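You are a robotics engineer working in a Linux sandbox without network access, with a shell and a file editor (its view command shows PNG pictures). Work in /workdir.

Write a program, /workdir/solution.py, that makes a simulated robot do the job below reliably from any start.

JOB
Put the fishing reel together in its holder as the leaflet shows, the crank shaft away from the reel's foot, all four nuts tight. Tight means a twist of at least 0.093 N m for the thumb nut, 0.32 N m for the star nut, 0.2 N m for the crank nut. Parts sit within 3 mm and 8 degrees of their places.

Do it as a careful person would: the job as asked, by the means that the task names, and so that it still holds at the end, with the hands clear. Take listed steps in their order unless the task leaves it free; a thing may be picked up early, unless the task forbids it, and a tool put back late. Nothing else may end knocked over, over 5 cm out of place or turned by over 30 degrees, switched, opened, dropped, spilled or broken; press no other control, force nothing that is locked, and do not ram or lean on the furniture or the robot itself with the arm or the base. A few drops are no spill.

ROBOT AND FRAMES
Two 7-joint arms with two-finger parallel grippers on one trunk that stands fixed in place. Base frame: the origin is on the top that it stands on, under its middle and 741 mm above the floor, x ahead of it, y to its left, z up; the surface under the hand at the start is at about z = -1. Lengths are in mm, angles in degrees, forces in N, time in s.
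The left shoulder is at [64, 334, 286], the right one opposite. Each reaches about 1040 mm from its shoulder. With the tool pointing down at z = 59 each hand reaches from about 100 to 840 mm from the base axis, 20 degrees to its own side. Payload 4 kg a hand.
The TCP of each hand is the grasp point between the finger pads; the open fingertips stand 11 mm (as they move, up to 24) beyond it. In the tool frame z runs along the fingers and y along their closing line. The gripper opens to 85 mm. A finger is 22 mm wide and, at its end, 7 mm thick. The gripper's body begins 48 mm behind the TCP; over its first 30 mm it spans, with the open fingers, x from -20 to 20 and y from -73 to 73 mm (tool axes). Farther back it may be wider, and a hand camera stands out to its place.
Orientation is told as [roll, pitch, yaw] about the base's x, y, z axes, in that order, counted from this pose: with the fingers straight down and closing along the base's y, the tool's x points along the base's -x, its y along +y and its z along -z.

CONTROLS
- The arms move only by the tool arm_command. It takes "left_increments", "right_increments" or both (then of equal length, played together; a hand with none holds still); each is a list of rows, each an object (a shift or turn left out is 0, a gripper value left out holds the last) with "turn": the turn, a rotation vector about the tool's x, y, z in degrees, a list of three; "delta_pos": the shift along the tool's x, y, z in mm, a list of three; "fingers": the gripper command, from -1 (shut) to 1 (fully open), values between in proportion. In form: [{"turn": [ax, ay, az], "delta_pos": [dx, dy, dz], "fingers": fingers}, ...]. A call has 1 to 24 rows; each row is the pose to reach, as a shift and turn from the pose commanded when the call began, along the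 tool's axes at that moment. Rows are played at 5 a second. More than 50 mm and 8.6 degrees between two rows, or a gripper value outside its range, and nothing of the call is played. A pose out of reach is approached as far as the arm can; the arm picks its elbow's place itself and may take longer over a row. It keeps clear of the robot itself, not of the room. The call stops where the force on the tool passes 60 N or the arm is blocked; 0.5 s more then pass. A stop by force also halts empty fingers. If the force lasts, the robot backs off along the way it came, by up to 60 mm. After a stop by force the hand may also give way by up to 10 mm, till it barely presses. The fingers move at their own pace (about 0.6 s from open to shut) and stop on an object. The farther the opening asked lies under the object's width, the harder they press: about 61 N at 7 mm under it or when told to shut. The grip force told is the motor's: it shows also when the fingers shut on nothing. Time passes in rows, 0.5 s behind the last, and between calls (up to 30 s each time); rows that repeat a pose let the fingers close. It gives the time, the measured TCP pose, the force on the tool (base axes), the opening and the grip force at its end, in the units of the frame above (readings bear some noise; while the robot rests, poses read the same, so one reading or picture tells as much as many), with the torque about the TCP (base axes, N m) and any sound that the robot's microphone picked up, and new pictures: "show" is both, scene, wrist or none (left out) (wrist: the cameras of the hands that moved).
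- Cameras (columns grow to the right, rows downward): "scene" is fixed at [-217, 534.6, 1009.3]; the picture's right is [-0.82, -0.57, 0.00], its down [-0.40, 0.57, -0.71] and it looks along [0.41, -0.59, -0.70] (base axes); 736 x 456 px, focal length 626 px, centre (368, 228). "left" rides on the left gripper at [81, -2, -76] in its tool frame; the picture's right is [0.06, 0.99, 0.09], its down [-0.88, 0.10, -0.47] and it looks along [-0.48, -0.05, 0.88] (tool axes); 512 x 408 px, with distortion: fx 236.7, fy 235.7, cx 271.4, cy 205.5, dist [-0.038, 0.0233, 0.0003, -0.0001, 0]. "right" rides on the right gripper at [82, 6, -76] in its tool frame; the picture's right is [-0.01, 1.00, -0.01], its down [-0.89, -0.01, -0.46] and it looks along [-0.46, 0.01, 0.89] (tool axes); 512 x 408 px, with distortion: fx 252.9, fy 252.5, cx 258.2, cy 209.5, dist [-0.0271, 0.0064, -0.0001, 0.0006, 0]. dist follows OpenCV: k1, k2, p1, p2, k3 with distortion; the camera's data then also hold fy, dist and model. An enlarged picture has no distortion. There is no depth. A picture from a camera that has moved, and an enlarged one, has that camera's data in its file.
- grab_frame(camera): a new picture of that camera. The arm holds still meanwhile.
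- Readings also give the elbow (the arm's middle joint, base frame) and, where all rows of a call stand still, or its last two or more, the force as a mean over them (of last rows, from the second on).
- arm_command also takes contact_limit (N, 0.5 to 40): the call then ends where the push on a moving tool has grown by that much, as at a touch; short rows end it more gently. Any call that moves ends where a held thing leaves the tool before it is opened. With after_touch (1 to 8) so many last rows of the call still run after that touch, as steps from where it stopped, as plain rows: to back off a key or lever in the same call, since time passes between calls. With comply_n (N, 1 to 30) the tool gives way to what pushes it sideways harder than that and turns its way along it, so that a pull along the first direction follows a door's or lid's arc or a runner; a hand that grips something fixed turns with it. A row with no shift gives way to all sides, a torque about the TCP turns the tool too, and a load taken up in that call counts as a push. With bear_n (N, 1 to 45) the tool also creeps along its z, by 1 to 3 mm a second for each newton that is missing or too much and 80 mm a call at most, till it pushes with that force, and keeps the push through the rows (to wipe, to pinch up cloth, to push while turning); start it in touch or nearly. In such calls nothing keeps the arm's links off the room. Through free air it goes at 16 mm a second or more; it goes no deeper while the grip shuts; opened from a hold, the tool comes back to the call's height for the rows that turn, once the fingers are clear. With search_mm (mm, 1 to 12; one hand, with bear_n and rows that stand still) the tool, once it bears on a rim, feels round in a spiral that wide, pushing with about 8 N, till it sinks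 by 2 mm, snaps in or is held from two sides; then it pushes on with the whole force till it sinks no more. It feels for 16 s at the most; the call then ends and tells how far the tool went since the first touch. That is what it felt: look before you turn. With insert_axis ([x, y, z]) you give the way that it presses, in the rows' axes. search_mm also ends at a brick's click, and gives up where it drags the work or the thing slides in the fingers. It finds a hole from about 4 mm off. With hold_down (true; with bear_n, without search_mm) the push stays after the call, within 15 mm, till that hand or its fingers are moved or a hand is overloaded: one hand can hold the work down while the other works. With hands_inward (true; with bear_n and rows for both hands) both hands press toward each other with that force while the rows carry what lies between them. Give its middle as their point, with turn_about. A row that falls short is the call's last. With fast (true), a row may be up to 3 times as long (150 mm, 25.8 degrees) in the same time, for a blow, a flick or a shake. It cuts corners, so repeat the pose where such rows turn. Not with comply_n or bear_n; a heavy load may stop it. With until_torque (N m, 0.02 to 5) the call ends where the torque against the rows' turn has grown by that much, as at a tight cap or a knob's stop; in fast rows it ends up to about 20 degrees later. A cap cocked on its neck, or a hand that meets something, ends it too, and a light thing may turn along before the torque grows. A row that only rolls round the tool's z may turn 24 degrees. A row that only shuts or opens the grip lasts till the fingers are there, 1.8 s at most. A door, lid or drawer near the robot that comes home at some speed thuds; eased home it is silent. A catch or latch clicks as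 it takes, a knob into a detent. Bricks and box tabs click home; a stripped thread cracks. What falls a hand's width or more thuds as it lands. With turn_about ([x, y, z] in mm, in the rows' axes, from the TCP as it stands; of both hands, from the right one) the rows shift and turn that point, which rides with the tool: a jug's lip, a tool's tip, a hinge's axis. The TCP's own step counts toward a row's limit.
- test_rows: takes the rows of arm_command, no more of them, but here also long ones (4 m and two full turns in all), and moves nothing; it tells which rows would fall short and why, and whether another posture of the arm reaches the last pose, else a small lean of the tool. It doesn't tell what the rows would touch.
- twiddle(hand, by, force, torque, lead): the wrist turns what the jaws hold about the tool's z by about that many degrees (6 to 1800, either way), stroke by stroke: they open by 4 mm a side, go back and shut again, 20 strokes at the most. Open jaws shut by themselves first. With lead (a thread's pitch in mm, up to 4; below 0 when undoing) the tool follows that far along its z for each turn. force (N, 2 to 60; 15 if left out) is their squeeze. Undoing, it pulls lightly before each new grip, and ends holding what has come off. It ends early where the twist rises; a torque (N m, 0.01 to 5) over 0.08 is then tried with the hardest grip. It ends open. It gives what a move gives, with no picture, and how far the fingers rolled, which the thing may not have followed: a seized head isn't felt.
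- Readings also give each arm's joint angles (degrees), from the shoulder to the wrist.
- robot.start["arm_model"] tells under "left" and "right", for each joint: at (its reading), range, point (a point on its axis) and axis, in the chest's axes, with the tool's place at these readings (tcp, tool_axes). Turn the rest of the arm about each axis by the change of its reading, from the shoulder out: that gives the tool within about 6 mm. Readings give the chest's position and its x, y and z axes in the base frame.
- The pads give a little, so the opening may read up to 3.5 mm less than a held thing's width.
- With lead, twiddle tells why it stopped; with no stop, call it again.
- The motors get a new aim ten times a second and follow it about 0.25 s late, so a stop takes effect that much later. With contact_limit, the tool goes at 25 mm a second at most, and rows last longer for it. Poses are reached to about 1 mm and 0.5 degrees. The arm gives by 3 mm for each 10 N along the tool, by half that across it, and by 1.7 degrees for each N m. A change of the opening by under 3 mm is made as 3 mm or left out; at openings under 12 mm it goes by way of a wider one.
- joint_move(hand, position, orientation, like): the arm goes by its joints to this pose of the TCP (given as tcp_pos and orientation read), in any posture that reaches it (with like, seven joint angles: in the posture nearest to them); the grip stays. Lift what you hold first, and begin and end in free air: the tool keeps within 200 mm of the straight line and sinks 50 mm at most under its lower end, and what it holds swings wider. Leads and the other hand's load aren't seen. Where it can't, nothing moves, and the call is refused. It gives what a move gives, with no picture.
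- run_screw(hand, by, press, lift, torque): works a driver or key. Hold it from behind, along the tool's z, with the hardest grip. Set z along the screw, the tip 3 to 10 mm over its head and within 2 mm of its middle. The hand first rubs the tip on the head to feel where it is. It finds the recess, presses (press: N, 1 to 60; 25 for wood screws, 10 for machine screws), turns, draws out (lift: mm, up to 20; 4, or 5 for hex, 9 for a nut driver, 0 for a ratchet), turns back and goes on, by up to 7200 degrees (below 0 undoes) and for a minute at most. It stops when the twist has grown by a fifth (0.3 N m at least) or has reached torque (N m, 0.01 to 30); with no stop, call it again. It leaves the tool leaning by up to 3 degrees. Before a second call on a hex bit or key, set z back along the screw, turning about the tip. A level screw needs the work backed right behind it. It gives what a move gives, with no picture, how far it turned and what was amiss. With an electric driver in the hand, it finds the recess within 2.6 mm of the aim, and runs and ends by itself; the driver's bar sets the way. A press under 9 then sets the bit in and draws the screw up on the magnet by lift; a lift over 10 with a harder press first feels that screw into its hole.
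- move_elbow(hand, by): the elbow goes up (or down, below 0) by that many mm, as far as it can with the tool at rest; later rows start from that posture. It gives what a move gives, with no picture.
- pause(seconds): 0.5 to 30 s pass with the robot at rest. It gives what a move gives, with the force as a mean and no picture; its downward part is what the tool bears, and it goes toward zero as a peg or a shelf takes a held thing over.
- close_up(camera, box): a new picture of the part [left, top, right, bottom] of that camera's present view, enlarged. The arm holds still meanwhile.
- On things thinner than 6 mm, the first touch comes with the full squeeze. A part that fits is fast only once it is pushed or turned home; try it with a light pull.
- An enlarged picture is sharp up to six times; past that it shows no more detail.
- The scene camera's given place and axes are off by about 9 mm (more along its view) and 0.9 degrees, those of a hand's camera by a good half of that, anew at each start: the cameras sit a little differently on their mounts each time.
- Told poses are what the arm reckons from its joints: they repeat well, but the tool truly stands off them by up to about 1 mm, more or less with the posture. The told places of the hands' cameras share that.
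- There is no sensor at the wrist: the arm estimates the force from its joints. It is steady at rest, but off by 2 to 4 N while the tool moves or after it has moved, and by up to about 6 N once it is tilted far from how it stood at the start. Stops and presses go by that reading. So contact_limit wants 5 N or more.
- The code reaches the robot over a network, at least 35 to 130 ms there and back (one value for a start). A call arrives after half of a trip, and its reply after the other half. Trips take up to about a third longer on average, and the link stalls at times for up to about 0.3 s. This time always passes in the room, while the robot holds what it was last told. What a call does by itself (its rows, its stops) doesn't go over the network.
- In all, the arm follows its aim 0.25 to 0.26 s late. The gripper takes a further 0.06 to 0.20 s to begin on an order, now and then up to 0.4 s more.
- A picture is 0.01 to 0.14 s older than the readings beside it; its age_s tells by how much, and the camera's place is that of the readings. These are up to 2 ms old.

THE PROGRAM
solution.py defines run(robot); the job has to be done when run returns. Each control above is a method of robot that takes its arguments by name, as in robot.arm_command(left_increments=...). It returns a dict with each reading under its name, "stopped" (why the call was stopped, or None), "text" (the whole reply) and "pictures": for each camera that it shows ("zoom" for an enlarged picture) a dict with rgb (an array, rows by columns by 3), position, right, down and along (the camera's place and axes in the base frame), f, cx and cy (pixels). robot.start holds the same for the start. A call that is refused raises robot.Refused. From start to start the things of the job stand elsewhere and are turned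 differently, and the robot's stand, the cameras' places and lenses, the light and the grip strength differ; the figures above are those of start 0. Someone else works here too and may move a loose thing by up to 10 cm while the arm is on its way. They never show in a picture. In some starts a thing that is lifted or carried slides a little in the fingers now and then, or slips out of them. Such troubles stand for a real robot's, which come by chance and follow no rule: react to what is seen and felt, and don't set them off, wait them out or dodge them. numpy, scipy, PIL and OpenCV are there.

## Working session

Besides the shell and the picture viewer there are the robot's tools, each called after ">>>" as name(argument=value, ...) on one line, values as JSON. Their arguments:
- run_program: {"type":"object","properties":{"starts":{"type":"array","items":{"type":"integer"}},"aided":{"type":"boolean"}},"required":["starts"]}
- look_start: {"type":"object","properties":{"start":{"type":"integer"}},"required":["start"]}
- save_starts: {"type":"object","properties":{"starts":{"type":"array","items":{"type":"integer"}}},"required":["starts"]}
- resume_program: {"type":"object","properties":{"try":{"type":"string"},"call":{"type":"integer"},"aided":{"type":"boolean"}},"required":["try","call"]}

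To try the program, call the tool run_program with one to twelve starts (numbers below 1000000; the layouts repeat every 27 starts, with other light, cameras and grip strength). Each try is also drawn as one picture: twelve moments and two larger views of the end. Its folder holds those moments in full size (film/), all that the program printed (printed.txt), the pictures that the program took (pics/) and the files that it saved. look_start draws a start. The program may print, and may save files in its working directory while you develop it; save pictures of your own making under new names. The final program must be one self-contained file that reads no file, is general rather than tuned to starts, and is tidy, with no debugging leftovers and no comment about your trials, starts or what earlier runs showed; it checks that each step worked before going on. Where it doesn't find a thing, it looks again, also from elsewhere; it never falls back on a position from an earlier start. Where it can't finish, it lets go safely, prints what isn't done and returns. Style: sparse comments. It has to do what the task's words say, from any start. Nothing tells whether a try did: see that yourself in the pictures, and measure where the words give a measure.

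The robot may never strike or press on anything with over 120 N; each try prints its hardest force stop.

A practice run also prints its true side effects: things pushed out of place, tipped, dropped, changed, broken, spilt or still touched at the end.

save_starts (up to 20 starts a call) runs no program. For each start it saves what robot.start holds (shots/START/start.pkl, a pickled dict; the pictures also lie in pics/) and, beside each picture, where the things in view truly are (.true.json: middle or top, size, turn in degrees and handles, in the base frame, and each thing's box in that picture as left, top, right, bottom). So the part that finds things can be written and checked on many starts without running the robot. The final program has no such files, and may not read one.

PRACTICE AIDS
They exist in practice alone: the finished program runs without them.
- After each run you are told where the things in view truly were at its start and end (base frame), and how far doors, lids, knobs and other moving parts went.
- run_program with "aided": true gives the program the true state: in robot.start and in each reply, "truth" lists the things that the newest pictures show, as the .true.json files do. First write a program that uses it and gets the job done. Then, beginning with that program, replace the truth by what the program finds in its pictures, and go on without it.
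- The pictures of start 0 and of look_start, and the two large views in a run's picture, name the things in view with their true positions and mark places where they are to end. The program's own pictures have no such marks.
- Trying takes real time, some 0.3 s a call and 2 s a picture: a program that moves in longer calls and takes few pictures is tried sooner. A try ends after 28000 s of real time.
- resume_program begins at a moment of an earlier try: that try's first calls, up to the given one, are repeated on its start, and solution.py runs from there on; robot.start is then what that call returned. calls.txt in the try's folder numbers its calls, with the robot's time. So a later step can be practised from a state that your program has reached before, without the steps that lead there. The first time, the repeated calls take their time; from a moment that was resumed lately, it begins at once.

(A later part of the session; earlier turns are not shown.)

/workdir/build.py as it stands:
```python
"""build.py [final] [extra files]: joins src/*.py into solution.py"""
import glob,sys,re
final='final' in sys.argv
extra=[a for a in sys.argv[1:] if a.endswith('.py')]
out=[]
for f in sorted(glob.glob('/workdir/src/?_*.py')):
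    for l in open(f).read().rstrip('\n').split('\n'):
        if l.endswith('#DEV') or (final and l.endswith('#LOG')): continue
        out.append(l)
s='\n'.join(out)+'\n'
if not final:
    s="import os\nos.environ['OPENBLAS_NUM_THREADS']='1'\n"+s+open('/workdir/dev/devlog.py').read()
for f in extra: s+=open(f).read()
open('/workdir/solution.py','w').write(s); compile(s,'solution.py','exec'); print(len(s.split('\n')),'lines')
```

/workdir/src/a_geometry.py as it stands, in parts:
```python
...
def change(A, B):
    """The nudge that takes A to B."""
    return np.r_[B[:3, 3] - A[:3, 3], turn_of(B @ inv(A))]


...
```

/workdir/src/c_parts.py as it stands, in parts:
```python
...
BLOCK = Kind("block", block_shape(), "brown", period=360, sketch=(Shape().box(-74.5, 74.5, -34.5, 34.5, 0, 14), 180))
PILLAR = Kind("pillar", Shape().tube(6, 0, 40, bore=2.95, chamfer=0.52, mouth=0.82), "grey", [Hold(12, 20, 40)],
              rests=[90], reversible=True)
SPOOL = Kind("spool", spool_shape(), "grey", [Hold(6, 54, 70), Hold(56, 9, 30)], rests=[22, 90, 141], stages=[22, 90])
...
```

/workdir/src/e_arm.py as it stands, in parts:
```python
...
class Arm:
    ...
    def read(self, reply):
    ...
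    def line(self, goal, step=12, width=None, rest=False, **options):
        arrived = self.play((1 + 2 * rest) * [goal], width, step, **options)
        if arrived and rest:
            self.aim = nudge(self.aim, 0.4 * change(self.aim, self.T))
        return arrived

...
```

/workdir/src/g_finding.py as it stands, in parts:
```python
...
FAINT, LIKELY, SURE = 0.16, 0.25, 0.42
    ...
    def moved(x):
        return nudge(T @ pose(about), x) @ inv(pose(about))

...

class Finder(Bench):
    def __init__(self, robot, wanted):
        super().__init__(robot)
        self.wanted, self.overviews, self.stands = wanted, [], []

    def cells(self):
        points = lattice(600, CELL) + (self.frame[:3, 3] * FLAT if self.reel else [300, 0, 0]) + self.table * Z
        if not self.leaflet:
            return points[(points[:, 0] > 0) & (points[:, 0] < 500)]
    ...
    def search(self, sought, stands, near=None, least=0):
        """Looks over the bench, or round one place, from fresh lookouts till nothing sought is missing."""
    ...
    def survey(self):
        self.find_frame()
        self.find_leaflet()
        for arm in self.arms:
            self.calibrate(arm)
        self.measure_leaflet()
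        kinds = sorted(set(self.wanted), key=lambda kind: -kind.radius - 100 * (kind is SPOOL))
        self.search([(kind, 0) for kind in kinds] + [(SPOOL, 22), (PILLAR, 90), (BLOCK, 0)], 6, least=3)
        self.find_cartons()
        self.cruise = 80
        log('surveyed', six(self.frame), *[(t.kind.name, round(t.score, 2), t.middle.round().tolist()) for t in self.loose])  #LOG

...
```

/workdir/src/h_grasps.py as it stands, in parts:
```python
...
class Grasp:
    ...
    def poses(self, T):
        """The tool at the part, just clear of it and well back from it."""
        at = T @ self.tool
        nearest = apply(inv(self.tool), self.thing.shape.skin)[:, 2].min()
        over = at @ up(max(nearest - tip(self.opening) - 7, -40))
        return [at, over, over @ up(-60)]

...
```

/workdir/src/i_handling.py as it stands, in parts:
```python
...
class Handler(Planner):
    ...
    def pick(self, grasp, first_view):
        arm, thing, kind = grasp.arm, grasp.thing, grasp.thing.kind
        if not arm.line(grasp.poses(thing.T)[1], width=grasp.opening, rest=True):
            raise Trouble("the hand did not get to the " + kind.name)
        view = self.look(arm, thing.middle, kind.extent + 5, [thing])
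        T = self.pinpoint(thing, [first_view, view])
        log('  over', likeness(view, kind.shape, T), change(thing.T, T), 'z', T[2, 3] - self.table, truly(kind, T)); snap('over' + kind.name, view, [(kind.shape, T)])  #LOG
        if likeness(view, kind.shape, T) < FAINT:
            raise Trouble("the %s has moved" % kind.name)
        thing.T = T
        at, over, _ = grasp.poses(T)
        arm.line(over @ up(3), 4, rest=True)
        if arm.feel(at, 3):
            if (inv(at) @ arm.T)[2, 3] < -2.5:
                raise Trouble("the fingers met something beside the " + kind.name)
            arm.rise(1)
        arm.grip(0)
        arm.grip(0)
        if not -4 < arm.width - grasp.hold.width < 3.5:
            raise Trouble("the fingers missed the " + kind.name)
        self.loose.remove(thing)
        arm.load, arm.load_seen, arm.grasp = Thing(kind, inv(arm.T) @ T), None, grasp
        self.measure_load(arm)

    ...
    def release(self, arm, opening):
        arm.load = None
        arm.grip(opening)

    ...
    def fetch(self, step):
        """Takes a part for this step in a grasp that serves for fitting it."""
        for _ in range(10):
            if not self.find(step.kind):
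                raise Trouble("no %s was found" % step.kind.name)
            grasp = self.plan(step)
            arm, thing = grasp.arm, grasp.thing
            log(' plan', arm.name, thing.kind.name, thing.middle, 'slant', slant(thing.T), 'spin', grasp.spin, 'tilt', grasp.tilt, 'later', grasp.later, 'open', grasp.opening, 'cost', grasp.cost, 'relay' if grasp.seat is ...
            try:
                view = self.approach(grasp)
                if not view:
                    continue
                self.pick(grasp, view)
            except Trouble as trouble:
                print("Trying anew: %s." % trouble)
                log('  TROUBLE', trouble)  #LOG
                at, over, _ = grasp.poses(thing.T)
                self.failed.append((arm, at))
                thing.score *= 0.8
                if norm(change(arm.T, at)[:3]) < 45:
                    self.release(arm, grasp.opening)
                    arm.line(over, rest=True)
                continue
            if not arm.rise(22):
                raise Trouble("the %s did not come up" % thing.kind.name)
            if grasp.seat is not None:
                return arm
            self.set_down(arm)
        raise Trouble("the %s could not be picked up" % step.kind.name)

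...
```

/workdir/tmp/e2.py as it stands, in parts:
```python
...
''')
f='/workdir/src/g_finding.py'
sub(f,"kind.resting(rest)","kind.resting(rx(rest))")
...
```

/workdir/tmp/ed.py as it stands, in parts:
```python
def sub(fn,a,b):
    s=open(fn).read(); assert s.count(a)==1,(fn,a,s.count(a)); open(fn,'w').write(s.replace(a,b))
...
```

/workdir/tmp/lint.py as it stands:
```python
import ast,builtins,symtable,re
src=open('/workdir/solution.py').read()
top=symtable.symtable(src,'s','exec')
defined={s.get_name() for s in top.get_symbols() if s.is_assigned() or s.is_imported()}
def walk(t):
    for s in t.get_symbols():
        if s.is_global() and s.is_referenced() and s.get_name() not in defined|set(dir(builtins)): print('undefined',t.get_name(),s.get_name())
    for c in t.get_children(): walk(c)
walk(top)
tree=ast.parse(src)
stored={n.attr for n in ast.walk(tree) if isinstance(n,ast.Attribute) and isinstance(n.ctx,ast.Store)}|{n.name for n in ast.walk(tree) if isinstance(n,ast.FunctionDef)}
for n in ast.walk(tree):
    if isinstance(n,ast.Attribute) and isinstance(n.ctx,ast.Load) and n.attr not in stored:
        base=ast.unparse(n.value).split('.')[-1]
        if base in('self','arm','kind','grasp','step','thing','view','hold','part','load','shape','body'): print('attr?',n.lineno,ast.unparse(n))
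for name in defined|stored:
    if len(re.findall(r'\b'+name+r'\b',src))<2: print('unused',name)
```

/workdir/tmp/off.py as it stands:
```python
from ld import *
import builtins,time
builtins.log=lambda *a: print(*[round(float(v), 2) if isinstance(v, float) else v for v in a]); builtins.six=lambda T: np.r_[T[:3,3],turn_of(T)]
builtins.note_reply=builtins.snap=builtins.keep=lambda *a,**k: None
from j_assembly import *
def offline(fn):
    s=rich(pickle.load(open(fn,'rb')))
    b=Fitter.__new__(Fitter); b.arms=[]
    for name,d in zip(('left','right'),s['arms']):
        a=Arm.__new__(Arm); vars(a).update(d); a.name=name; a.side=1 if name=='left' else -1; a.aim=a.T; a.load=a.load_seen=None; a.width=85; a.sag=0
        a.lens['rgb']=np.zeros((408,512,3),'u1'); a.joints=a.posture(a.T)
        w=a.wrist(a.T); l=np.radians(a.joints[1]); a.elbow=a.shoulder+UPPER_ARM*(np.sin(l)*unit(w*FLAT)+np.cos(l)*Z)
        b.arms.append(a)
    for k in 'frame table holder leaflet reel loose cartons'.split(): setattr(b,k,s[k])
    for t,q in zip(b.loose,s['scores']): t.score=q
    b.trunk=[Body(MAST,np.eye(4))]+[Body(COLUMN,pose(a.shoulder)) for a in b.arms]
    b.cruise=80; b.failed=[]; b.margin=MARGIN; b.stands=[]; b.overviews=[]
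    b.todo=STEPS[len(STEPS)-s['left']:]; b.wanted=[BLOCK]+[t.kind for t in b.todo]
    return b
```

```bash
cd /workdir && python3 build.py && python3 tmp/lint.py; cd tmp && (timeout 560 python3 tw.py 0 1 2 3 4 5 6 7 8 9 10 11 12 13 > o1.txt 2>&1 & timeout 560 python3 tw.py 14 15 16 17 18 19 20 21 22 23 24 25 26 > o2.txt 2>&1; wait); cat o1.txt o2.txt | cut -c1-330
```

```text
2069 lines
undefined top self
undefined top points
undefined top heights
undefined top x
undefined top y
undefined top inner
undefined top outer
undefined top z
undefined top r
undefined top normals
undefined top offsets
undefined top level
undefined top within
unused __getattr__
0 ok 23 s; made up [] relays ['l gear cover t12.0 l0 c11.3'] ['tight route left 0.3 [-78.7 628.4  46.9 ']
1 ok 21 s; made up [] relays ['l spool t9.0 l0 c9.6', 'l bridge plate t-11.7 l0 c9.8', 'l star nut t11.9 l0 c10.0'] []
2 ok 11 s; made up [] relays ['l bridge plate t-12.0 l0 c11.1'] []
3 ok 5 s; made up [] relays [] []
4 ok 28 s; made up [] relays ['l pillar t-84.9 l90.0 c31.1', 'l pillar t-45.0 l0 c17.7', 'r gear cover t-12.1 l0 c10.7', 'l thumb nut t-22.0 l0 c11.7', 'l star nut t12.0 l0 c10.1', 'r crank nut t-12.0 l0 c13.1'] []
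5 ok 23 s; made up [] relays ['r pillar t0.0 l0 c10.7', 'r pillar t-46.1 l0 c16.5', 'r gear cover t-22.2 l0 c10.7', 'r star nut t-12.0 l0 c10.6', 'r crank t-22.0 l0 c11.0', 'r crank nut t-22.0 l0 c9.7'] []
6 ok 18 s; made up [] relays ['r gear cover t-12.0 l0 c10.8', 'r thumb nut t-12.0 l0 c10.3'] []
7 ok 54 s; made up [] relays ['r pillar t-12.0 l0 c10.0', 'l pillar t-22.0 l0 c14.4', 'l small gear t-16.6 l0 c35.5', 'r drag collar t-12.0 l0 c11.0', 'r gear cover t-11.9 l0 c10.7', 'l thumb nut t12.0 l0 c10.4', 'l thumb nut t12.0 l0 c10.4', 'r crank t-11.9 l0 c10.2', 'r crank nut t-33.0 l0 c12.3'] ['tight route left 0.3 [-75.4
8 ok 7 s; made up [] relays ['l large gear t-12.0 l0 c8.7'] []
9 ok 6 s; made up [] relays [] []
11 ok 15 s; made up [] relays ['l thumb nut t-0.0 l0 c9.1', 'r star nut t22.0 l0 c11.5', 'r crank t-21.8 l0 c11.7'] []
12 ok 15 s; made up [] relays ['l bridge plate t-12.0 l0 c10.1', 'r thumb nut t-12.0 l0 c11.8'] []
13 ok 7 s; made up ['crank nut'] relays ['l drag collar t-22.0 l0 c10.5'] []
14 ok 18 s; made up [] relays ['l drag collar t-33.5 l0 c11.9', 'l crank nut t-12.0 l0 c11.2'] ['tight route left 0.6 [-118.1  592.2   44']
16 ok 15 s; made up [] relays ['r pillar t-22.0 l0 c10.9', 'l thumb nut t12.0 l0 c12.4', 'r star nut t-22.0 l0 c10.2', 'r crank nut t-12.0 l0 c8.9'] []
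17 ok 7 s; made up [] relays [] []
18 ok 12 s; made up ['large gear'] relays ['r large gear t12.0 l0 c10.4', 'r thumb nut t12.0 l0 c9.9'] []
20 ok 5 s; made up ['drag collar'] relays [] []
21 ok 6 s; made up [] relays ['l thumb nut t-12.0 l0 c9.6'] []
24 ok 19 s; made up [] relays ['l spool t-33.0 l0 c12.5', 'l bridge plate t-22.0 l0 c10.5'] ['tight route left 0.6 [-127.1  257.    96']
25 ok 5 s; made up [] relays [] []
```

```bash
cd /workdir && cat tmp/ed.py; python3 tmp/ev.py runs/022_start{1,3,4,5,14} | grep -E "==|TRUE|TROUBLE|left the" | cut -c1-170; free -m
```

```text
def sub(fn,a,b):
    s=open(fn).read(); assert s.count(a)==1,(fn,a,s.count(a)); open(fn,'w').write(s.replace(a,b))
def between(fn,a,b,new):
    s=open(fn).read(); i=s.index(a); j=s.index(b,i) if b else len(s); open(fn,'w').write(s[:i]+new+s[j:])
== runs/022_start1
[345 419] TRUE line spool [456 -21 34] yaw 42 tilt 0 was [[468, 11, 91], [457, -21, 51]] 
[413 505] TRUE bridge plate [116 -159 33] yaw -30 tilt 1 was [[146, -161, 90], [115, -159, 53]] 
[840 1123] TRUE star nut [171 41 27] yaw 0 tilt 3 was [[171, 41, 114], [171, 41, 85]] 
== runs/022_start3
[594 734] TRUE thumb nut [559 -208 3] yaw 55 tilt 0 was [[551, -119, 3]] 
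[595 737] TROUBLE the thumb nut has moved 
== runs/022_start4
[350 392] TRUE line spool [433 -300 26] yaw 23 tilt 19 was [[471, -244, 26]] 
[372 433] TRUE spacer pillar [133 -175 21] yaw 121 tilt 90 was [[184, -247, 11], [158, -176, 72]] 
[419 503] TRUE spacer pillar [216 -185 11] yaw -94 tilt 180 was [[132, -155, 16], [133, -156, 11]] 
[419 505] > heard: thud | stopped (left hand): the held thing left the tool 
[420 506] TROUBLE the left arm was held up on its way 
[442 526] TRUE line spool [418 -320 25] yaw 23 tilt 22 was [[423, -313, 25], [421, -317, 25]] 
[692 839] TRUE gear cover [474 -356 10] yaw -150 tilt 0 was [[474, -355, 85], [474, -356, 30]] 
[862 1118] TRUE thumb nut [292 -56 25] yaw -17 tilt 2 was [[233, -55, -2], [298, -64, 79]] 
[995 1358] TRUE star nut [131 -176 22] yaw -120 tilt 3 was [[142, -146, 126], [137, -160, 73]] 
[1017 1394] > stopped in row 5 (left hand): the held thing left the tool 
[1017 1394] TROUBLE the star nut did not come up 
== runs/022_start5
[674 838] TRUE gear cover [205 -47 12] yaw 120 tilt 1 was [[206, -48, 90], [205, -48, 32]] 
[859 1140] TRUE thumb nut [133 -151 1] yaw -34 tilt 0 was [[174, -223, 1]] 
[860 1142] TROUBLE the thumb nut has moved 
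[1046 1434] TRUE star nut [225 -65 25] yaw -120 tilt 0 was [[224, -65, 112], [224, -65, 83]] 
[1293 1822] TRUE crank nut [244 -84 27] yaw -82 tilt 0 was [[244, -85, 114], [243, -85, 85]] 
== runs/022_start14
[504 709] TRUE drag collar [292 -128 26] yaw 4 tilt 0 was [[292, -128, 80]] 
[532 754] TRUE drag collar [212 -112 0] yaw 4 tilt 0 was [[292, -128, 26], [292, -128, 0]] 
[533 756] TROUBLE the drag collar has moved 
[1061 1598] TRUE crank nut [154 -86 24] yaw -107 tilt 1 was [[159, -162, 84], [195, -84, 88]] 
               total        used        free      shared  buff/cache   available
Mem:            3984         371        3540          13         315        3613
Swap:              0           0           0
```

```bash
cd /workdir && cat > tmp/e11.py <<'EOF'
from ed import *
f='/workdir/src/i_handling.py'
sub(f,'''        if not arm.line(grasp.poses(thing.T)[1], width=grasp.opening, rest=True):
''','''        if not arm.line(grasp.poses(thing.T)[1], width=grasp.opening, rest=True, contact_limit=12):
''')
sub(f,'''                self.failed.append((arm, at))
                thing.score *= 0.8
                if norm(change(arm.T, at)[:3]) < 45:
                    self.release(arm, grasp.opening)
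                    arm.line(over, rest=True)
                continue
''','''                self.failed.append((arm, at))
                if norm(change(arm.T, at)[:3]) < 100:
                    self.release(arm, grasp.opening)
                    arm.line(back, rest=True)
                self.review(thing.middle)
                continue
''')
sub(f,'''                at, over, _ = grasp.poses(thing.T)
                self.failed''','''                at, _, back = grasp.poses(thing.T)
                self.failed''')
f='/workdir/src/g_finding.py'
s=open(f).read()
s+='''
    def review(self, place):
        """Looks again for the parts round a place, any of which may have been moved."""
        things = [thing for thing in self.loose if norm(thing.middle - place) < 140]
        for thing in things:
            thing.score = LIKELY
        self.search([(thing.kind, rest) for thing in things for rest in (0, *thing.kind.rests)], 3, place)
'''
open(f,'w').write(s)
EOF
cd tmp && python3 e11.py && cd .. && python3 build.py && python3 tmp/lint.py | grep -v "undefined top"; cp -r src old/src_023
```

```text
2076 lines
unused __getattr__
```

```bash
cd /workdir && cat > tmp/e12.py <<'EOF'
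from ed import *
f='/workdir/src/g_finding.py'
sub(f,'''        self.search([(thing.kind, rest) for thing in things for rest in (0, *thing.kind.rests)], 3, place)
''','''        kinds = large_first(thing.kind for thing in things)
        self.search([(kind, 0) for kind in kinds] + [(kind, rest) for kind in kinds for rest in kind.rests], 3, place)
''')
sub(f,'''        kinds = sorted(set(self.wanted), key=lambda kind: -kind.radius - 100 * (kind is SPOOL))
        self.search([(kind, 0) for kind in kinds] + [(SPOOL, 22), (PILLAR, 90), (BLOCK, 0)], 6, least=3)
''','''        self.search([(kind, 0) for kind in large_first(self.wanted)] + [(SPOOL, 22), (PILLAR, 90), (BLOCK, 0)], 6, least=3)
''')
sub(f,'''class Finder(Bench):''','''def large_first(kinds):
    return sorted(set(kinds), key=lambda kind: (kind is not SPOOL, -kind.radius))


class Finder(Bench):''')
EOF
cd tmp && python3 e12.py && cd .. && python3 build.py && python3 tmp/lint.py | grep -v "undefined top"; rm -r old/src_023; cp -r src old/src_023
```

```text
2080 lines
unused __getattr__
```

>>> run_program(starts=[7,0,2,15,19,23,24,25], aided=true)

```text
start 7: the program ran to its end; ended at 1663 s after 1221 calls; force stops 0; side effects: none; picture: runs/023_start7/film.png
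truly, at the start (base frame, mm): spacer pillar middle [378.0, -235.0, 11.0], turned 15.0 degrees; spacer pillar middle [358.0, -369.0, 11.0], turned -135.0 degrees; spacer pillar middle [79.0, -251.0, 11.0], turned -161.0 degrees; line spool middle [125.0, -192.0, 26.0], turned 63.0 degrees; bridge plate middle [149.0, -30.0, 23.0], turned 27.0 degrees; small gear middle [147.0, -321.0, -3.0], turned -114.0 degrees; large gear middle [264.0, 21.0, -5.0], turned -162.0 degrees; drag collar middle [259.0, -441.0, 0.0], turned 20.0 degrees; gear cover middle [198.0, -515.0, 4.0], turned -50.0 degrees; double crank middle [433.0, -513.0, 6.0], turned -39.0 degrees; thumb nut middle [247.0, -396.0, -2.0], turned -148.0 degrees; thumb nut middle [198.0, -413.0, -2.0], turned -76.0 degrees; star nut middle [429.0, -256.0, -3.0], turned 165.0 degrees; spool block middle [364.0, -85.0, 4.0], turned -137.0 degrees; fishing line carton middle [526.0, -764.0, 141.0], turned -176.0 degrees; leaflet middle [589.0, -225.0, 123.0], turned -96.0 degrees
truly, at the end (base frame, mm): spacer pillar middle [243.0, -224.0, 47.0], turned -19.0 degrees; spacer pillar middle [236.0, -301.0, 47.0], turned -177.0 degrees; spacer pillar middle [201.0, -259.0, 47.0], turned -91.0 degrees; line spool middle [240.0, -263.0, 50.0], turned -79.0 degrees; bridge plate middle [239.0, -262.0, 99.0], turned -95.0 degrees; small gear middle [147.0, -321.0, -3.0], turned -114.0 degrees; large gear middle [264.0, 21.0, -5.0], turned -162.0 degrees; drag collar middle [259.0, -441.0, 0.0], turned 20.0 degrees; gear cover middle [198.0, -515.0, 4.0], turned -50.0 degrees; double crank middle [433.0, -513.0, 6.0], turned -39.0 degrees; thumb nut middle [247.0, -396.0, -2.0], turned -148.0 degrees; thumb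 nut middle [198.0, -413.0, -2.0], turned -76.0 degrees; star nut middle [429.0, -256.0, -3.0], turned 165.0 degrees; crank nut middle [137.0, -426.0, -1.0], turned 133.0 degrees
Trying anew: the left arm was held up on its way.
Trying anew: the fingers missed the spool.
Trying anew: the left arm was held up on its way.
Trying anew: the fingers missed the spool.
Trying anew: the fingers missed the spool.
Letting go: the left arm was held up on its way.
Trying anew: the spool did not go on.
Trying anew: the fingers met something beside the small gear.
Trying anew: the small gear cannot be gripped where it is.
Trying anew: the small gear cannot be gripped where it is.
Trying anew: the small gear cannot be gripped where it is.
Trying anew: the small gear cannot be gripped where it is.
Stopped: the small gear cannot be gripped where it is. Not fitted: small gear, large gear, drag collar, gear cover, thumb nut, thumb nut, star nut, crank, crank nut.

start 0: the program ran to its end; ended at 1789 s after 1204 calls; force stops 0; side effects: none; picture: runs/023_start0/film.png
truly, at the start (base frame, mm): spacer pillar middle [417.0, -141.0, 19.0], turned -127.0 degrees; spacer pillar middle [163.0, -73.0, 19.0], turned 52.0 degrees; spacer pillar middle [248.0, -303.0, 35.0], turned 94.0 degrees; line spool middle [486.0, -168.0, 34.0], turned 42.0 degrees; bridge plate middle [163.0, 57.0, 31.0], turned 72.0 degrees; small gear middle [390.0, -410.0, 5.0], turned 11.0 degrees; large gear middle [459.0, -372.0, 3.0], turned -25.0 degrees; drag collar middle [426.0, -182.0, 8.0], turned 129.0 degrees; gear cover middle [197.0, -419.0, 12.0], turned -9.0 degrees; double crank middle [183.0, -286.0, 14.0], turned 91.0 degrees; thumb nut middle [258.0, -153.0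, 6.0], turned 73.0 degrees; thumb nut middle [311.0, -131.0, 6.0], turned -134.0 degrees; star nut middle [347.0, -467.0, 5.0], turned -44.0 degrees; crank nut middle [421.0, -512.0, 7.0], turned -19.0 degrees; spool block middle [427.0, -18.0, 12.0], turned -103.0 degrees; reel frame middle [322.0, -261.0, 63.0], turned -90.0 degrees
truly, at the end (base frame, mm): spacer pillar middle [315.0, -299.0, 55.0], turned -146.0 degrees; spacer pillar middle [318.0, -221.0, 55.0], turned 65.0 degrees; spacer pillar middle [277.0, -259.0, 55.0], turned -16.0 degrees; line spool middle [316.0, -260.0, 58.0], turned -5.0 degrees; bridge plate middle [316.0, -260.0, 107.0], turned -93.0 degrees; small gear middle [316.0, -260.0, 87.0], turned 3.0 degrees; large gear middle [292.0, -258.0, 85.0], turned -19.0 degrees; drag collar middle [292.0, -258.0, 99.0], turned 128.0 degrees; gear cover middle [317.0, -259.0, 94.0], turned -92.0 degrees; double crank middle [292.0, -259.0, 136.0], turned -94.0 degrees; thumb nut middle [315.0, -299.0, 106.0], turned -129.0 degrees; thumb nut middle [318.0, -221.0, 106.0], turned -83.0 degrees; star nut middle [292.0, -259.0, 115.0], turned 68.0 degrees; crank nut middle [292.0, -259.0, 137.0], turned 111.0 degrees

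start 2: the program ran to its end; ended at 1947 s after 1335 calls; force stops 0; side effects: none; picture: runs/023_start2/film.png
truly, at the start (base frame, mm): spacer pillar middle [349.0, 86.0, 11.0], turned 101.0 degrees; spacer pillar middle [139.0, 90.0, 11.0], turned -43.0 degrees; spacer pillar middle [169.0, -145.0, 11.0], turned 149.0 degrees; line spool middle [317.0, 252.0, 26.0], turned 120.0 degrees; bridge plate middle [-54.0, 168.0, 23.0], turned 63.0 degrees; small gear middle [173.0, 321.0, -3.0], turned 48.0 degrees; large gear middle [202.0, 89.0, -4.0], turned 110.0 degrees; drag collar middle [279.0, -237.0, 1.0], turned -3.0 degrees; gear cover middle [421.0, -121.0, 5.0], turned -132.0 degrees; double crank middle [375.0, 141.0, 7.0], turned -67.0 degrees; thumb nut middle [500.0, -29.0, -2.0], turned -7.0 degrees; thumb nut middle [475.0, -272.0, -2.0], turned -63.0 degrees; star nut middle [597.0, -181.0, -3.0], turned 96.0 degrees; crank nut middle [102.0, 90.0, 0.0], turned 140.0 degrees; leaflet middle [586.0, 145.0, 124.0], turned -48.0 degrees; reel frame middle [289.0, -7.0, 55.0], turned -52.0 degrees
truly, at the end (base frame, mm): spacer pillar middle [261.0, 23.0, 47.0], turned 103.0 degrees; spacer pillar middle [252.0, -31.0, 47.0], turned -6.0 degrees; spacer pillar middle [306.0, -41.0, 47.0], turned 170.0 degrees; line spool middle [284.0, -9.0, 50.0], turned -179.0 degrees; bridge plate middle [284.0, -8.0, 99.0], turned -54.0 degrees; drag collar middle [264.0, -22.0, 91.0], turned -70.0 degrees; gear cover middle [283.0, -9.0, 86.0], turned -54.0 degrees; double crank middle [265.0, -23.0, 128.0], turned -56.0 degrees; thumb nut middle [261.0, 23.0, 98.0], turned 71.0 degrees; thumb nut middle [306.0, -40.0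, 98.0], turned -8.0 degrees; star nut middle [264.0, -22.0, 107.0], turned -163.0 degrees; crank nut middle [264.0, -22.0, 129.0], turned -177.0 degrees; float carton middle [267.0, 515.0, 131.0], turned -162.0 degrees
Trying anew: the right arm was held up on its way.
Trying anew: the right arm was held up on its way.
Trying anew: the right arm was held up on its way.
Trying anew: the right arm was held up on its way.

start 15: the program ran to its end; ended at 114 s after 90 calls; force stops 0; side effects: none; picture: runs/023_start15/film.png
truly, at the start (base frame, mm): spacer pillar middle [460.0, -320.0, 32.0], turned 12.0 degrees; spacer pillar middle [159.0, -152.0, 18.0], turned -91.0 degrees; spacer pillar middle [191.0, -269.0, 18.0], turned -129.0 degrees; line spool middle [497.0, -60.0, 33.0], turned 23.0 degrees; bridge plate middle [267.0, -7.0, 30.0], turned -111.0 degrees; small gear middle [248.0, -463.0, 4.0], turned -43.0 degrees; large gear middle [85.0, -20.0, 2.0], turned 142.0 degrees; drag collar middle [312.0, -202.0, 7.0], turned 45.0 degrees; double crank middle [374.0, -683.0, 13.0], turned 108.0 degrees; thumb nut middle [458.0, -319.0, 5.0], turned 138.0 degrees; thumb nut middle [470.0, -230.0, 5.0], turned 82.0 degrees; star nut middle [208.0, -220.0, 4.0], turned -73.0 degrees; crank nut middle [441.0, -251.0, 6.0], turned 13.0 degrees; fishing line carton middle [614.0, -793.0, 38.0], turned -114.0 degrees; leaflet middle [613.0, -333.0, 130.0], turned -94.0 degrees; spool block middle [383.0, -97.0, 11.0], turned -90.0 degrees
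truly, at the end (base frame, mm): spacer pillar middle [460.0, -320.0, 32.0], turned 12.0 degrees; spacer pillar middle [159.0, -152.0, 18.0], turned -91.0 degrees; spacer pillar middle [191.0, -269.0, 18.0], turned -129.0 degrees; line spool middle [497.0, -60.0, 33.0], turned 23.0 degrees; bridge plate middle [267.0, -7.0, 30.0], turned -111.0 degrees; small gear middle [248.0, -463.0, 4.0], turned -43.0 degrees; large gear middle [85.0, -20.0, 2.0], turned 142.0 degrees; drag collar middle [312.0, -202.0, 7.0], turned 45.0 degrees; gear cover middle [157.0, -629.0, 11.0], turned -75.0 degrees; double crank middle [374.0, -683.0, 13.0], turned 108.0 degrees; thumb nut middle [458.0, -319.0, 5.0], turned 138.0 degrees; thumb nut middle [470.0, -230.0, 5.0], turned 82.0 degrees; star nut middle [208.0, -220.0, 4.0], turned -73.0 degrees; crank nut middle [441.0, -251.0, 6.0], turned 13.0 degrees
Stopped: the reel frame could not be measured. Not fitted: pillar, pillar, pillar, spool, bridge plate, small gear, large gear, drag collar, gear cover, thumb nut, thumb nut, star nut, crank, crank nut.

start 19: the program ran to its end; ended at 1649 s after 1087 calls; force stops 0; side effects: none; picture: runs/023_start19/film.png
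truly, at the start (base frame, mm): spacer pillar middle [330.0, 345.0, 18.0], turned 24.0 degrees; spacer pillar middle [434.0, 50.0, 18.0], turned 172.0 degrees; spacer pillar middle [361.0, -75.0, 18.0], turned 67.0 degrees; line spool middle [523.0, 83.0, 33.0], turned -48.0 degrees; bridge plate middle [500.0, 367.0, 30.0], turned 159.0 degrees; small gear middle [407.0, 186.0, 4.0], turned 20.0 degrees; large gear middle [292.0, -238.0, 3.0], turned -36.0 degrees; drag collar middle [180.0, -141.0, 8.0], turned 94.0 degrees; gear cover middle [62.0, 189.0, 12.0], turned 120.0 degrees; double crank middle [211.0, -26.0, 14.0], turned 28.0 degrees; thumb nut middle [433.0, -12.0, 5.0], turned -23.0 degrees; thumb nut middle [348.0, 385.0, 5.0], turned 36.0 degrees; star nut middle [265.0, 261.0, 4.0], turned -151.0 degrees; crank nut middle [188.0, 76.0, 7.0], turned 75.0 degrees; leaflet middle [595.0, -95.0, 131.0], turned -137.0 degrees; spool block middle [591.0, 195.0, 11.0], turned -125.0 degrees
truly, at the end (base frame, mm): spacer pillar middle [296.0, 134.0, 54.0], turned -175.0 degrees; spacer pillar middle [292.0, 78.0, 54.0], turned 168.0 degrees; line spool middle [322.0, 103.0, 57.0], turned 22.0 degrees; bridge plate middle [322.0, 104.0, 106.0], turned -140.0 degrees; small gear middle [322.0, 103.0, 86.0], turned -44.0 degrees; drag collar middle [307.0, 122.0, 99.0], turned 118.0 degrees; gear cover middle [322.0, 104.0, 94.0], turned -140.0 degrees; double crank middle [307.0, 122.0, 136.0], turned 40.0 degrees; thumb nut middle [351.0, 129.0, 105.0], turned 52.0 degrees; thumb nut middle [292.0, 78.0, 105.0], turned -76.0 degrees; star nut middle [307.0, 122.0, 114.0], turned -103.0 degrees; crank nut middle [306.0, 122.0, 137.0], turned 170.0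 degrees; fishing line carton middle [206.0, -456.0, 78.0], turned -141.0 degrees

start 23: the program ran to its end; ended at 1659 s after 1165 calls; force stops 0; side effects: none; picture: runs/023_start23/film.png
truly, at the start (base frame, mm): spacer pillar middle [456.0, -67.0, 11.0], turned 72.0 degrees; spacer pillar middle [249.0, 201.0, -3.0], turned 123.0 degrees; spacer pillar middle [301.0, 235.0, 11.0], turned -14.0 degrees; line spool middle [433.0, -4.0, 26.0], turned -124.0 degrees; bridge plate middle [531.0, 416.0, 23.0], turned -31.0 degrees; small gear middle [342.0, 329.0, -3.0], turned -110.0 degrees; large gear middle [214.0, 179.0, -4.0], turned -58.0 degrees; drag collar middle [206.0, 266.0, 1.0], turned -171.0 degrees; gear cover middle [66.0, 143.0, 5.0], turned 84.0 degrees; double crank middle [192.0, -165.0, 7.0], turned 34.0 degrees; thumb nut middle [377.0, 265.0, -2.0], turned 76.0 degrees; thumb nut middle [222.0, -13.0, -2.0], turned 171.0 degrees; star nut middle [406.0, 129.0, -3.0], turned -34.0 degrees; crank nut middle [608.0, 58.0, 0.0], turned 80.0 degrees; leaflet middle [519.0, -194.0, 124.0], turned -133.0 degrees; spool block middle [574.0, 176.0, 4.0], turned -114.0 degrees
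truly, at the end (base frame, mm):

start 24: the program ran to its end; ended at 1724 s after 1163 calls; force stops 0; side effects: none; picture: runs/023_start24/film.png
truly, at the start (base frame, mm): spacer pillar middle [291.0, 239.0, 31.0], turned 143.0 degrees; spacer pillar middle [481.0, 469.0, 15.0], turned -164.0 degrees; spacer pillar middle [266.0, 295.0, 15.0], turned 83.0 degrees; line spool middle [36.0, 239.0, 30.0], turned 86.0 degrees; bridge plate middle [199.0, 462.0, 27.0], turned 69.0 degrees; small gear middle [142.0, -12.0, 1.0], turned -141.0 degrees; large gear middle [383.0, -187.0, 0.0], turned 151.0 degrees; drag collar middle [452.0, 197.0, 5.0], turned -24.0 degrees; gear cover middle [265.0, -89.0, 9.0], turned 94.0 degrees; double crank middle [493.0, -67.0, 11.0], turned -101.0 degrees; thumb nut middle [454.0, 95.0, 2.0], turned -79.0 degrees; thumb nut middle [200.0, 276.0, 2.0], turned 51.0 degrees; star nut middle [504.0, 388.0, 1.0], turned -105.0 degrees; crank nut middle [296.0, 17.0, 4.0], turned 170.0 degrees; reel frame middle [324.0, 172.0, 59.0], turned -93.0 degrees; spool block middle [402.0, 417.0, 8.0], turned -96.0 degrees
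truly, at the end (base frame, mm): spacer pillar middle [323.0, 213.0, 51.0], turned 168.0 degrees; spacer pillar middle [280.0, 178.0, 51.0], turned 41.0 degrees; spacer pillar middle [315.0, 135.0, 51.0], turned 63.0 degrees; bridge plate middle [319.0, 174.0, 103.0], turned -96.0 degrees; small gear middle [319.0, 174.0, 83.0], turned -150.0 degrees; large gear middle [295.0, 177.0, 81.0], turned -159.0 degrees; drag collar middle [295.0, 177.0, 95.0], turned -16.0 degrees; gear cover middle [319.0, 174.0, 90.0], turned -96.0 degrees; double crank middle [296.0, 177.0, 132.0], turned -95.0 degrees; thumb nut middle [323.0, 213.0, 102.0], turned -7.0 degrees; thumb nut middle [315.0, 135.0, 102.0], turned 107.0 degrees; star nut middle [295.0, 177.0, 111.0], turned -11.0 degrees; crank nut middle [295.0, 177.0, 133.0], turned -79.0 degrees

start 25: the program ran to its end; ended at 105 s after 82 calls; force stops 0; side effects: none; picture: runs/023_start25/film.png
truly, at the start (base frame, mm): spacer pillar middle [280.0, -202.0, 15.0], turned 164.0 degrees; spacer pillar middle [487.0, -72.0, 15.0], turned -46.0 degrees; spacer pillar middle [365.0, 100.0, 27.0], turned -90.0 degrees; line spool middle [178.0, 40.0, 30.0], turned 173.0 degrees; bridge plate middle [97.0, -144.0, 27.0], turned -132.0 degrees; small gear middle [366.0, 98.0, 1.0], turned -38.0 degrees; large gear middle [398.0, 46.0, -1.0], turned -71.0 degrees; drag collar middle [459.0, -168.0, 4.0], turned 19.0 degrees; gear cover middle [479.0, -367.0, 8.0], turned 133.0 degrees; double crank middle [562.0, -109.0, 10.0], turned 135.0 degrees; thumb nut middle [379.0, -300.0, 2.0], turned 167.0 degrees; thumb nut middle [306.0, -226.0, 2.0], turned -62.0 degrees; star nut middle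 [316.0, 147.0, 1.0], turned -128.0 degrees; crank nut middle [565.0, -311.0, 3.0], turned 174.0 degrees; leaflet middle [520.0, 157.0, 127.0], turned -50.0 degrees; reel frame middle [322.0, -96.0, 59.0], turned -49.0 degrees
truly, at the end (base frame, mm): spacer pillar middle [280.0, -202.0, 15.0], turned 164.0 degrees; spacer pillar middle [487.0, -72.0, 15.0], turned -46.0 degrees; spacer pillar middle [365.0, 100.0, 27.0], turned -90.0 degrees; line spool middle [178.0, 40.0, 30.0], turned 173.0 degrees; bridge plate middle [97.0, -144.0, 27.0], turned -132.0 degrees; small gear middle [366.0, 98.0, 1.0], turned -38.0 degrees; large gear middle [398.0, 46.0, -1.0], turned -71.0 degrees; drag collar middle [459.0, -168.0, 4.0], turned 19.0 degrees; gear cover middle [479.0, -367.0, 8.0], turned 133.0 degrees; double crank middle [562.0, -109.0, 10.0], turned 135.0 degrees; thumb nut middle [379.0, -300.0, 2.0], turned 167.0 degrees; thumb nut middle [306.0, -226.0, 2.0], turned -62.0 degrees; star nut middle [316.0, 147.0, 1.0], turned -128.0 degrees; crank nut middle [565.0, -311.0, 3.0], turned 174.0 degrees; float carton middle [269.0, 444.0, 45.0], turned -48.0 degrees
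Stopped: the reel frame could not be measured. Not fitted: pillar, pillar, pillar, spool, bridge plate, small gear, large gear, drag collar, gear cover, thumb nut, thumb nut, star nut, crank, crank nut.
```

```bash
cd /workdir; cat runs/023_start15/log.txt | grep -v hop | cut -c1-200 | head -30; cat runs/023_start25/log.txt | grep -v hop | cut -c1-200 | head -30; N=45 python3 tmp/ev.py runs/023_start{7,2}
```

```text
[3 0]       TRUE reel frame [ 302. -332.   62.] yaw -91.0 tilt 0 was []
[5 2]   frame? left [ 286.48 -343.54   12.  ] 0.64 0.48
[6 2]   frame? left [ 766.07 -249.63   12.  ] 0.13 0.16
[7 2]   frame? left [ 539.06 -487.34   12.  ] 0.09 0.12
[8 2]       TRUE float carton [586. 149.  48.] yaw -79.0 tilt 0 was []
[10 4]   frame? right [ 301.96 -341.59   12.  ] 0.61 0.48
[11 4]   frame? right [768.55  24.68  12.  ] 0.07 0.06
[12 4]   frame? right [ 551.42 -452.27   12.  ] 0.17 0.15
[19 29]       TRUE gear cover [ 157. -629.   11.] yaw -75.0 tilt 0 was []
[20 29]   frame? left [ 279.39 -335.87   12.  ] 0.52 0.46
[21 29]   frame? left [ 140.31 -590.22   12.  ] 0.18 0.2
[27 38]   frame? right [ 308.07 -333.29   12.  ] 0.73 0.55
[28 38]   frame? right [ 561.34 -459.48   12.  ] 0.13 0.13
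[29 38]   frame? right [831.37 -92.36  12.  ] 0.13 0.12
[30 38]   leaflet 0.19 [ 619.85 -345.96   -4.     -0.     -0.    -94.38]
[81 99]   calibrated left [-1.97 -4.04 -0.01 -0.02 -0.06  0.26  2.56  3.77  7.54 -0.16  0.22 -0.45] 0.28
[90 114] END 5.41 rss 162
[5 2]   frame? left [308.08 -94.24  12.  ] 0.61 0.51
[6 2]   frame? left [ 468.86 -333.31   12.  ] 0.2 0.22
[7 2]   frame? left [448.4  366.26  12.  ] 0.16 0.13
[10 4]   frame? right [323.54 -98.46  12.  ] 0.56 0.49
[11 4]   frame? right [ 478.81 -368.28   12.  ] 0.23 0.27
[12 4]   frame? right [559.59  34.86  12.  ] 0.23 0.18
[13 4]       TRUE float carton [269. 444.  45.] yaw -48.0 tilt 0 was []
[16 22]       TRUE spool block [211. 142.   8.] yaw -50.0 tilt 0 was []
[20 30]   frame? left [327.37 -90.33  12.  ] 0.58 0.53
[21 30]   frame? left [510.03 297.63  12.  ] 0.16 0.17
[22 30]   frame? left [ 481.22 -331.19   12.  ] 0.25 0.27
[28 39]   frame? right [ 479.07 -365.38   12.  ] 0.22 0.26
[29 39]   frame? right [325.25 -96.07  12.  ] 0.64 0.62
[30 39]   frame? right [568.34  39.68  12.  ] 0.15 0.18
[31 39]   leaflet 0.22 [531.93 160.88  -4.     0.     0.   -50.6 ]
[75 92]   calibrated left [ 5.26  0.89  0.03 -0.04  0.01  1.94 -0.86 -2.17  4.68 -0.28  0.24 -0.4 ] 0.24
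[82 105] END 4.8 rss 165
== runs/023_start7
[262 302] plan right pillar [357.9 -367.9 10.7] slant 0.1 spin 180 tilt -11.8 later 0 open 26 cost 5.1 relay 
[350 429] plan left pillar [78.6 -250.4 10.6] slant 0.1 spin 240 tilt -22 later 0 open 26 cost 9.4 relay 
[439 563] > stopped in row 4 (left hand): the held thing left the tool 
[440 563] TRUE line spool [10 -87 19] yaw 111 tilt 142 was [[7, -107, 19]] 
[440 564] TROUBLE the left arm was held up on its way 
[470 585] plan left spool [10.1 -86.9 19.8] slant 140.4 spin 89.2 tilt 121.6 later -90 open 70 cost 27.2 relay 
[487 626] TROUBLE the fingers missed the spool 
[510 651] plan left spool [5.8 -81.7 25.5] slant 37.4 spin 104.3 tilt 58.7 later 0 open 70 cost 19.4 relay 
[526 690] > left hand SHORT: row 2 (row 2: the arm would meet the other arm; short by 19 mm and 1 degrees) 
[527 691] > left hand SHORT: row 1 (row 1: the arm would meet the other arm; short by 12 mm and 1 degrees) 
[528 692] > left hand SHORT: row 1 (row 1: the arm would meet the other arm; short by 13 mm and 1 degrees) 
[528 692] TROUBLE the left arm was held up on its way 
[557 725] plan left spool [10.2 -87.7 18.5] slant 141.7 spin 85.5 tilt 120.5 later -90 open 70 cost 31.3 relay 
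[580 781] TROUBLE the fingers missed the spool 
[603 800] plan left spool [9.7 -86.7 19.2] slant 142 spin 267.1 tilt -119.3 later 90 open 70 cost 33.8 relay 
[619 835] TROUBLE the fingers missed the spool 
[639 868] plan left spool [6.7 -81.7 25.8] slant 37.5 spin 120.5 tilt -58 later 22 open 70 cost 21.3 relay 
[668 911] plan left spool [79.6 -182.2 24] slant 22 spin 120.5 tilt -34 later 0 open 20 cost 5.4 relay 
[717 962] plan left spool [78.1 -186.2 24.5] slant 37.8 spin 262.7 tilt -49.8 later 0 open 20 cost 7.1 relay 
[825 1120] RETRY 6.1 
[834 1128] RETRY 6.3 
[843 1136] RETRY 5.9 
[852 1144] RETRY 5.7 
[861 1151] RETRY 5.7 
[870 1159] RETRY 5.9 
[879 1167] RETRY 6.0 
[888 1175] RETRY 5.7 
[897 1184] RETRY 5.6 
[906 1191] RETRY 5.8 
[915 1199] RETRY 6.0 
[924 1207] SLID spool 0.5 0.5 [0.1 -0 -0 -0.8 -2.6 0.3] 
[924 1207] RETRY 6.2 
[926 1210] TROUBLE the spool did not go on 
[934 1224] TRUE line spool [93 -226 20] yaw 57 tilt 96 was [[80, -181, 47], [129, -169, 78]] 
[934 1226] > stopped (left hand): the held thing left the tool 
[934 1226] TROUBLE in recovery the left arm was held up on its way 
[955 1251] plan left spool [92.2 -233.3 18.1] slant 89.7 spin 107.6 tilt -74.4 later 22 open 20 cost 12.1 relay 
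[988 1317] plan left spool [78.6 -183 23.7] slant 22 spin 107.6 tilt -34 later 0 open 20 cost 5.4 relay 
[1028 1365] > left hand SHORT: row 1 (row 1: the arm would meet the other arm; short by 32 mm and 2 degrees) 
[1107 1480] plan left small gear [147.5 -320.7 -3.6] slant 0 spin 189.2 tilt -15.8 later 0 open 27 cost 31.4 relay 
[1120 1506] > left hand SHORT: row 2 (row 2: the arm would meet the robot's body; short by 6 mm and 0 degrees) 
[1120 1506] TROUBLE the fingers met something beside the small gear 
[1158 1537] REFUSED left [50.5 52.6 -98.8 55.6 61.3 116.5 -151.5] [59.4 44.6 -67.9 56.1 42.2 109.8 -140] [155.5 -166.1 380.2] 
[1159 1538] > left hand SHORT: row 1 (row 1: the arm would meet the other arm; short by 11 mm and 8 degrees) 
[1160 1539] REFUSED left [52.7 44.3 -83.4 47.5 50.1 115.3 -158.5] [64.5 36.8 -45.4 48.2 27.4 109.7 -145.6] [159.3 -161.7 420] 
... 9 more
== runs/023_start2
[362 461] SLID spool 0.5 0.5 [-0.4 -0 4.2 -0.2 0.5 0] 
[374 476] plan left bridge plate [-54.6 168.5 22.3] slant 0.2 spin 330 tilt -22 later 0 open 22 cost 6.3 relay 
[413 545] SLID bridge plate 0.7 0.6 [1 0 0 -0.4 -3.2 -0.4] 
[414 545] TRUE bridge plate [144 -149 27] yaw 120 tilt 1 was [[175, -150, 84], [144, -149, 47]] 
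[471 639] > right hand SHORT: row 1 (row 1: the arm would meet the other arm; short by 38 mm and 1 degrees) 
[485 661] > right hand SHORT: row 1 (row 1: the arm would meet the other arm; short by 19 mm and 1 degrees) 
[486 662] > right hand SHORT: row 1 (row 1: the arm would meet the other arm; short by 4 mm and 5 degrees) 
[486 662] TROUBLE the right arm was held up on its way 
[487 665] > right hand SHORT: row 1 (row 1: the arm would meet the other arm; short by 16 mm and 2 degrees) 
[517 703] > right hand SHORT: row 2 (row 2: the arm would meet the other arm; short by 34 mm and 3 degrees) 
[525 714] > right hand SHORT: row 3 (row 3: the arm would meet the other arm; short by 43 mm and 5 degrees) 
[534 727] > right hand SHORT: row 1 (row 1: the arm would meet the other arm; short by 7 mm and 1 degrees) 
[534 727] TROUBLE the right arm was held up on its way 
[586 803] > right hand SHORT: row 1 (row 1: the arm would meet the other arm; short by 38 mm and 1 degrees) 
[605 827] > right hand SHORT: row 1 (row 1: the arm would meet the other arm; short by 30 mm and 2 degrees) 
[606 828] > right hand SHORT: row 1 (row 1: the arm would meet the other arm; short by 6 mm and 7 degrees) 
[606 828] TROUBLE the right arm was held up on its way 
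[607 830] > right hand SHORT: row 2 (row 2: the arm would meet the other arm; short by 12 mm and 0 degrees) 
[608 831] > right hand SHORT: row 1 (row 1: the arm would meet the other arm; short by 30 mm and 0 degrees) 
[609 832] > right hand SHORT: row 1 (row 1: the arm would meet the other arm; short by 30 mm and 0 degrees) 
[610 834] > right hand SHORT: row 1 (row 1: the arm would meet the other arm; short by 30 mm and 0 degrees) 
[611 835] > right hand SHORT: row 1 (row 1: the arm would meet the other arm; short by 30 mm and 0 degrees) 
[612 836] > right hand SHORT: row 1 (row 1: the arm would meet the other arm; short by 30 mm and 0 degrees) 
[613 837] > right hand SHORT: row 1 (row 1: the arm would meet the other arm; short by 30 mm and 0 degrees) 
[614 838] > right hand SHORT: row 1 (row 1: the arm would meet the other arm; short by 30 mm and 0 degrees) 
[615 839] > right hand SHORT: row 1 (row 1: the arm would meet the other arm; short by 30 mm and 0 degrees) 
[616 841] > right hand SHORT: row 1 (row 1: the arm would meet the other arm; short by 34 mm and 2 degrees) 
[617 842] > right hand SHORT: row 1 (row 1: the arm would meet the other arm; short by 34 mm and 2 degrees) 
[618 844] > right hand SHORT: row 1 (row 1: the arm would meet the other arm; short by 34 mm and 2 degrees) 
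[619 845] > right hand SHORT: row 1 (row 1: the arm would meet the other arm; short by 30 mm and 0 degrees) 
[620 846] > right hand SHORT: row 1 (row 1: the arm would meet the other arm; short by 30 mm and 0 degrees) 
[621 847] > right hand SHORT: row 1 (row 1: the arm would meet the other arm; short by 30 mm and 0 degrees) 
[622 848] > right hand SHORT: row 1 (row 1: the arm would meet the other arm; short by 30 mm and 0 degrees) 
[623 850] > right hand SHORT: row 1 (row 1: the arm would meet the other arm; short by 30 mm and 0 degrees) 
[624 851] > right hand SHORT: row 1 (row 1: the arm would meet the other arm; short by 30 mm and 0 degrees) 
[625 852] > right hand SHORT: row 1 (row 1: the arm would meet the other arm; short by 30 mm and 0 degrees) 
[626 853] > right hand SHORT: row 1 (row 1: the arm would meet the other arm; short by 30 mm and 0 degrees) 
[627 854] > right hand SHORT: row 1 (row 1: the arm would meet the other arm; short by 30 mm and 0 degrees) 
[628 856] > right hand SHORT: row 1 (row 1: the arm would meet the other arm; short by 30 mm and 0 degrees) 
[629 857] > right hand SHORT: row 1 (row 1: the arm would meet the other arm; short by 30 mm and 0 degrees) 
[630 858] > right hand SHORT: row 1 (row 1: the arm would meet the other arm; short by 30 mm and 0 degrees) 
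[631 859] > right hand SHORT: row 1 (row 1: the arm would meet the other arm; short by 34 mm and 2 degrees) 
[632 860] > right hand SHORT: row 1 (row 1: the arm would meet the other arm; short by 34 mm and 2 degrees) 
[633 862] > right hand SHORT: row 1 (row 1: the arm would meet the other arm; short by 34 mm and 2 degrees) 
[634 863] > right hand SHORT: row 1 (row 1: the arm would meet the other arm; short by 7 mm and 7 degrees) 
... 7 more
```

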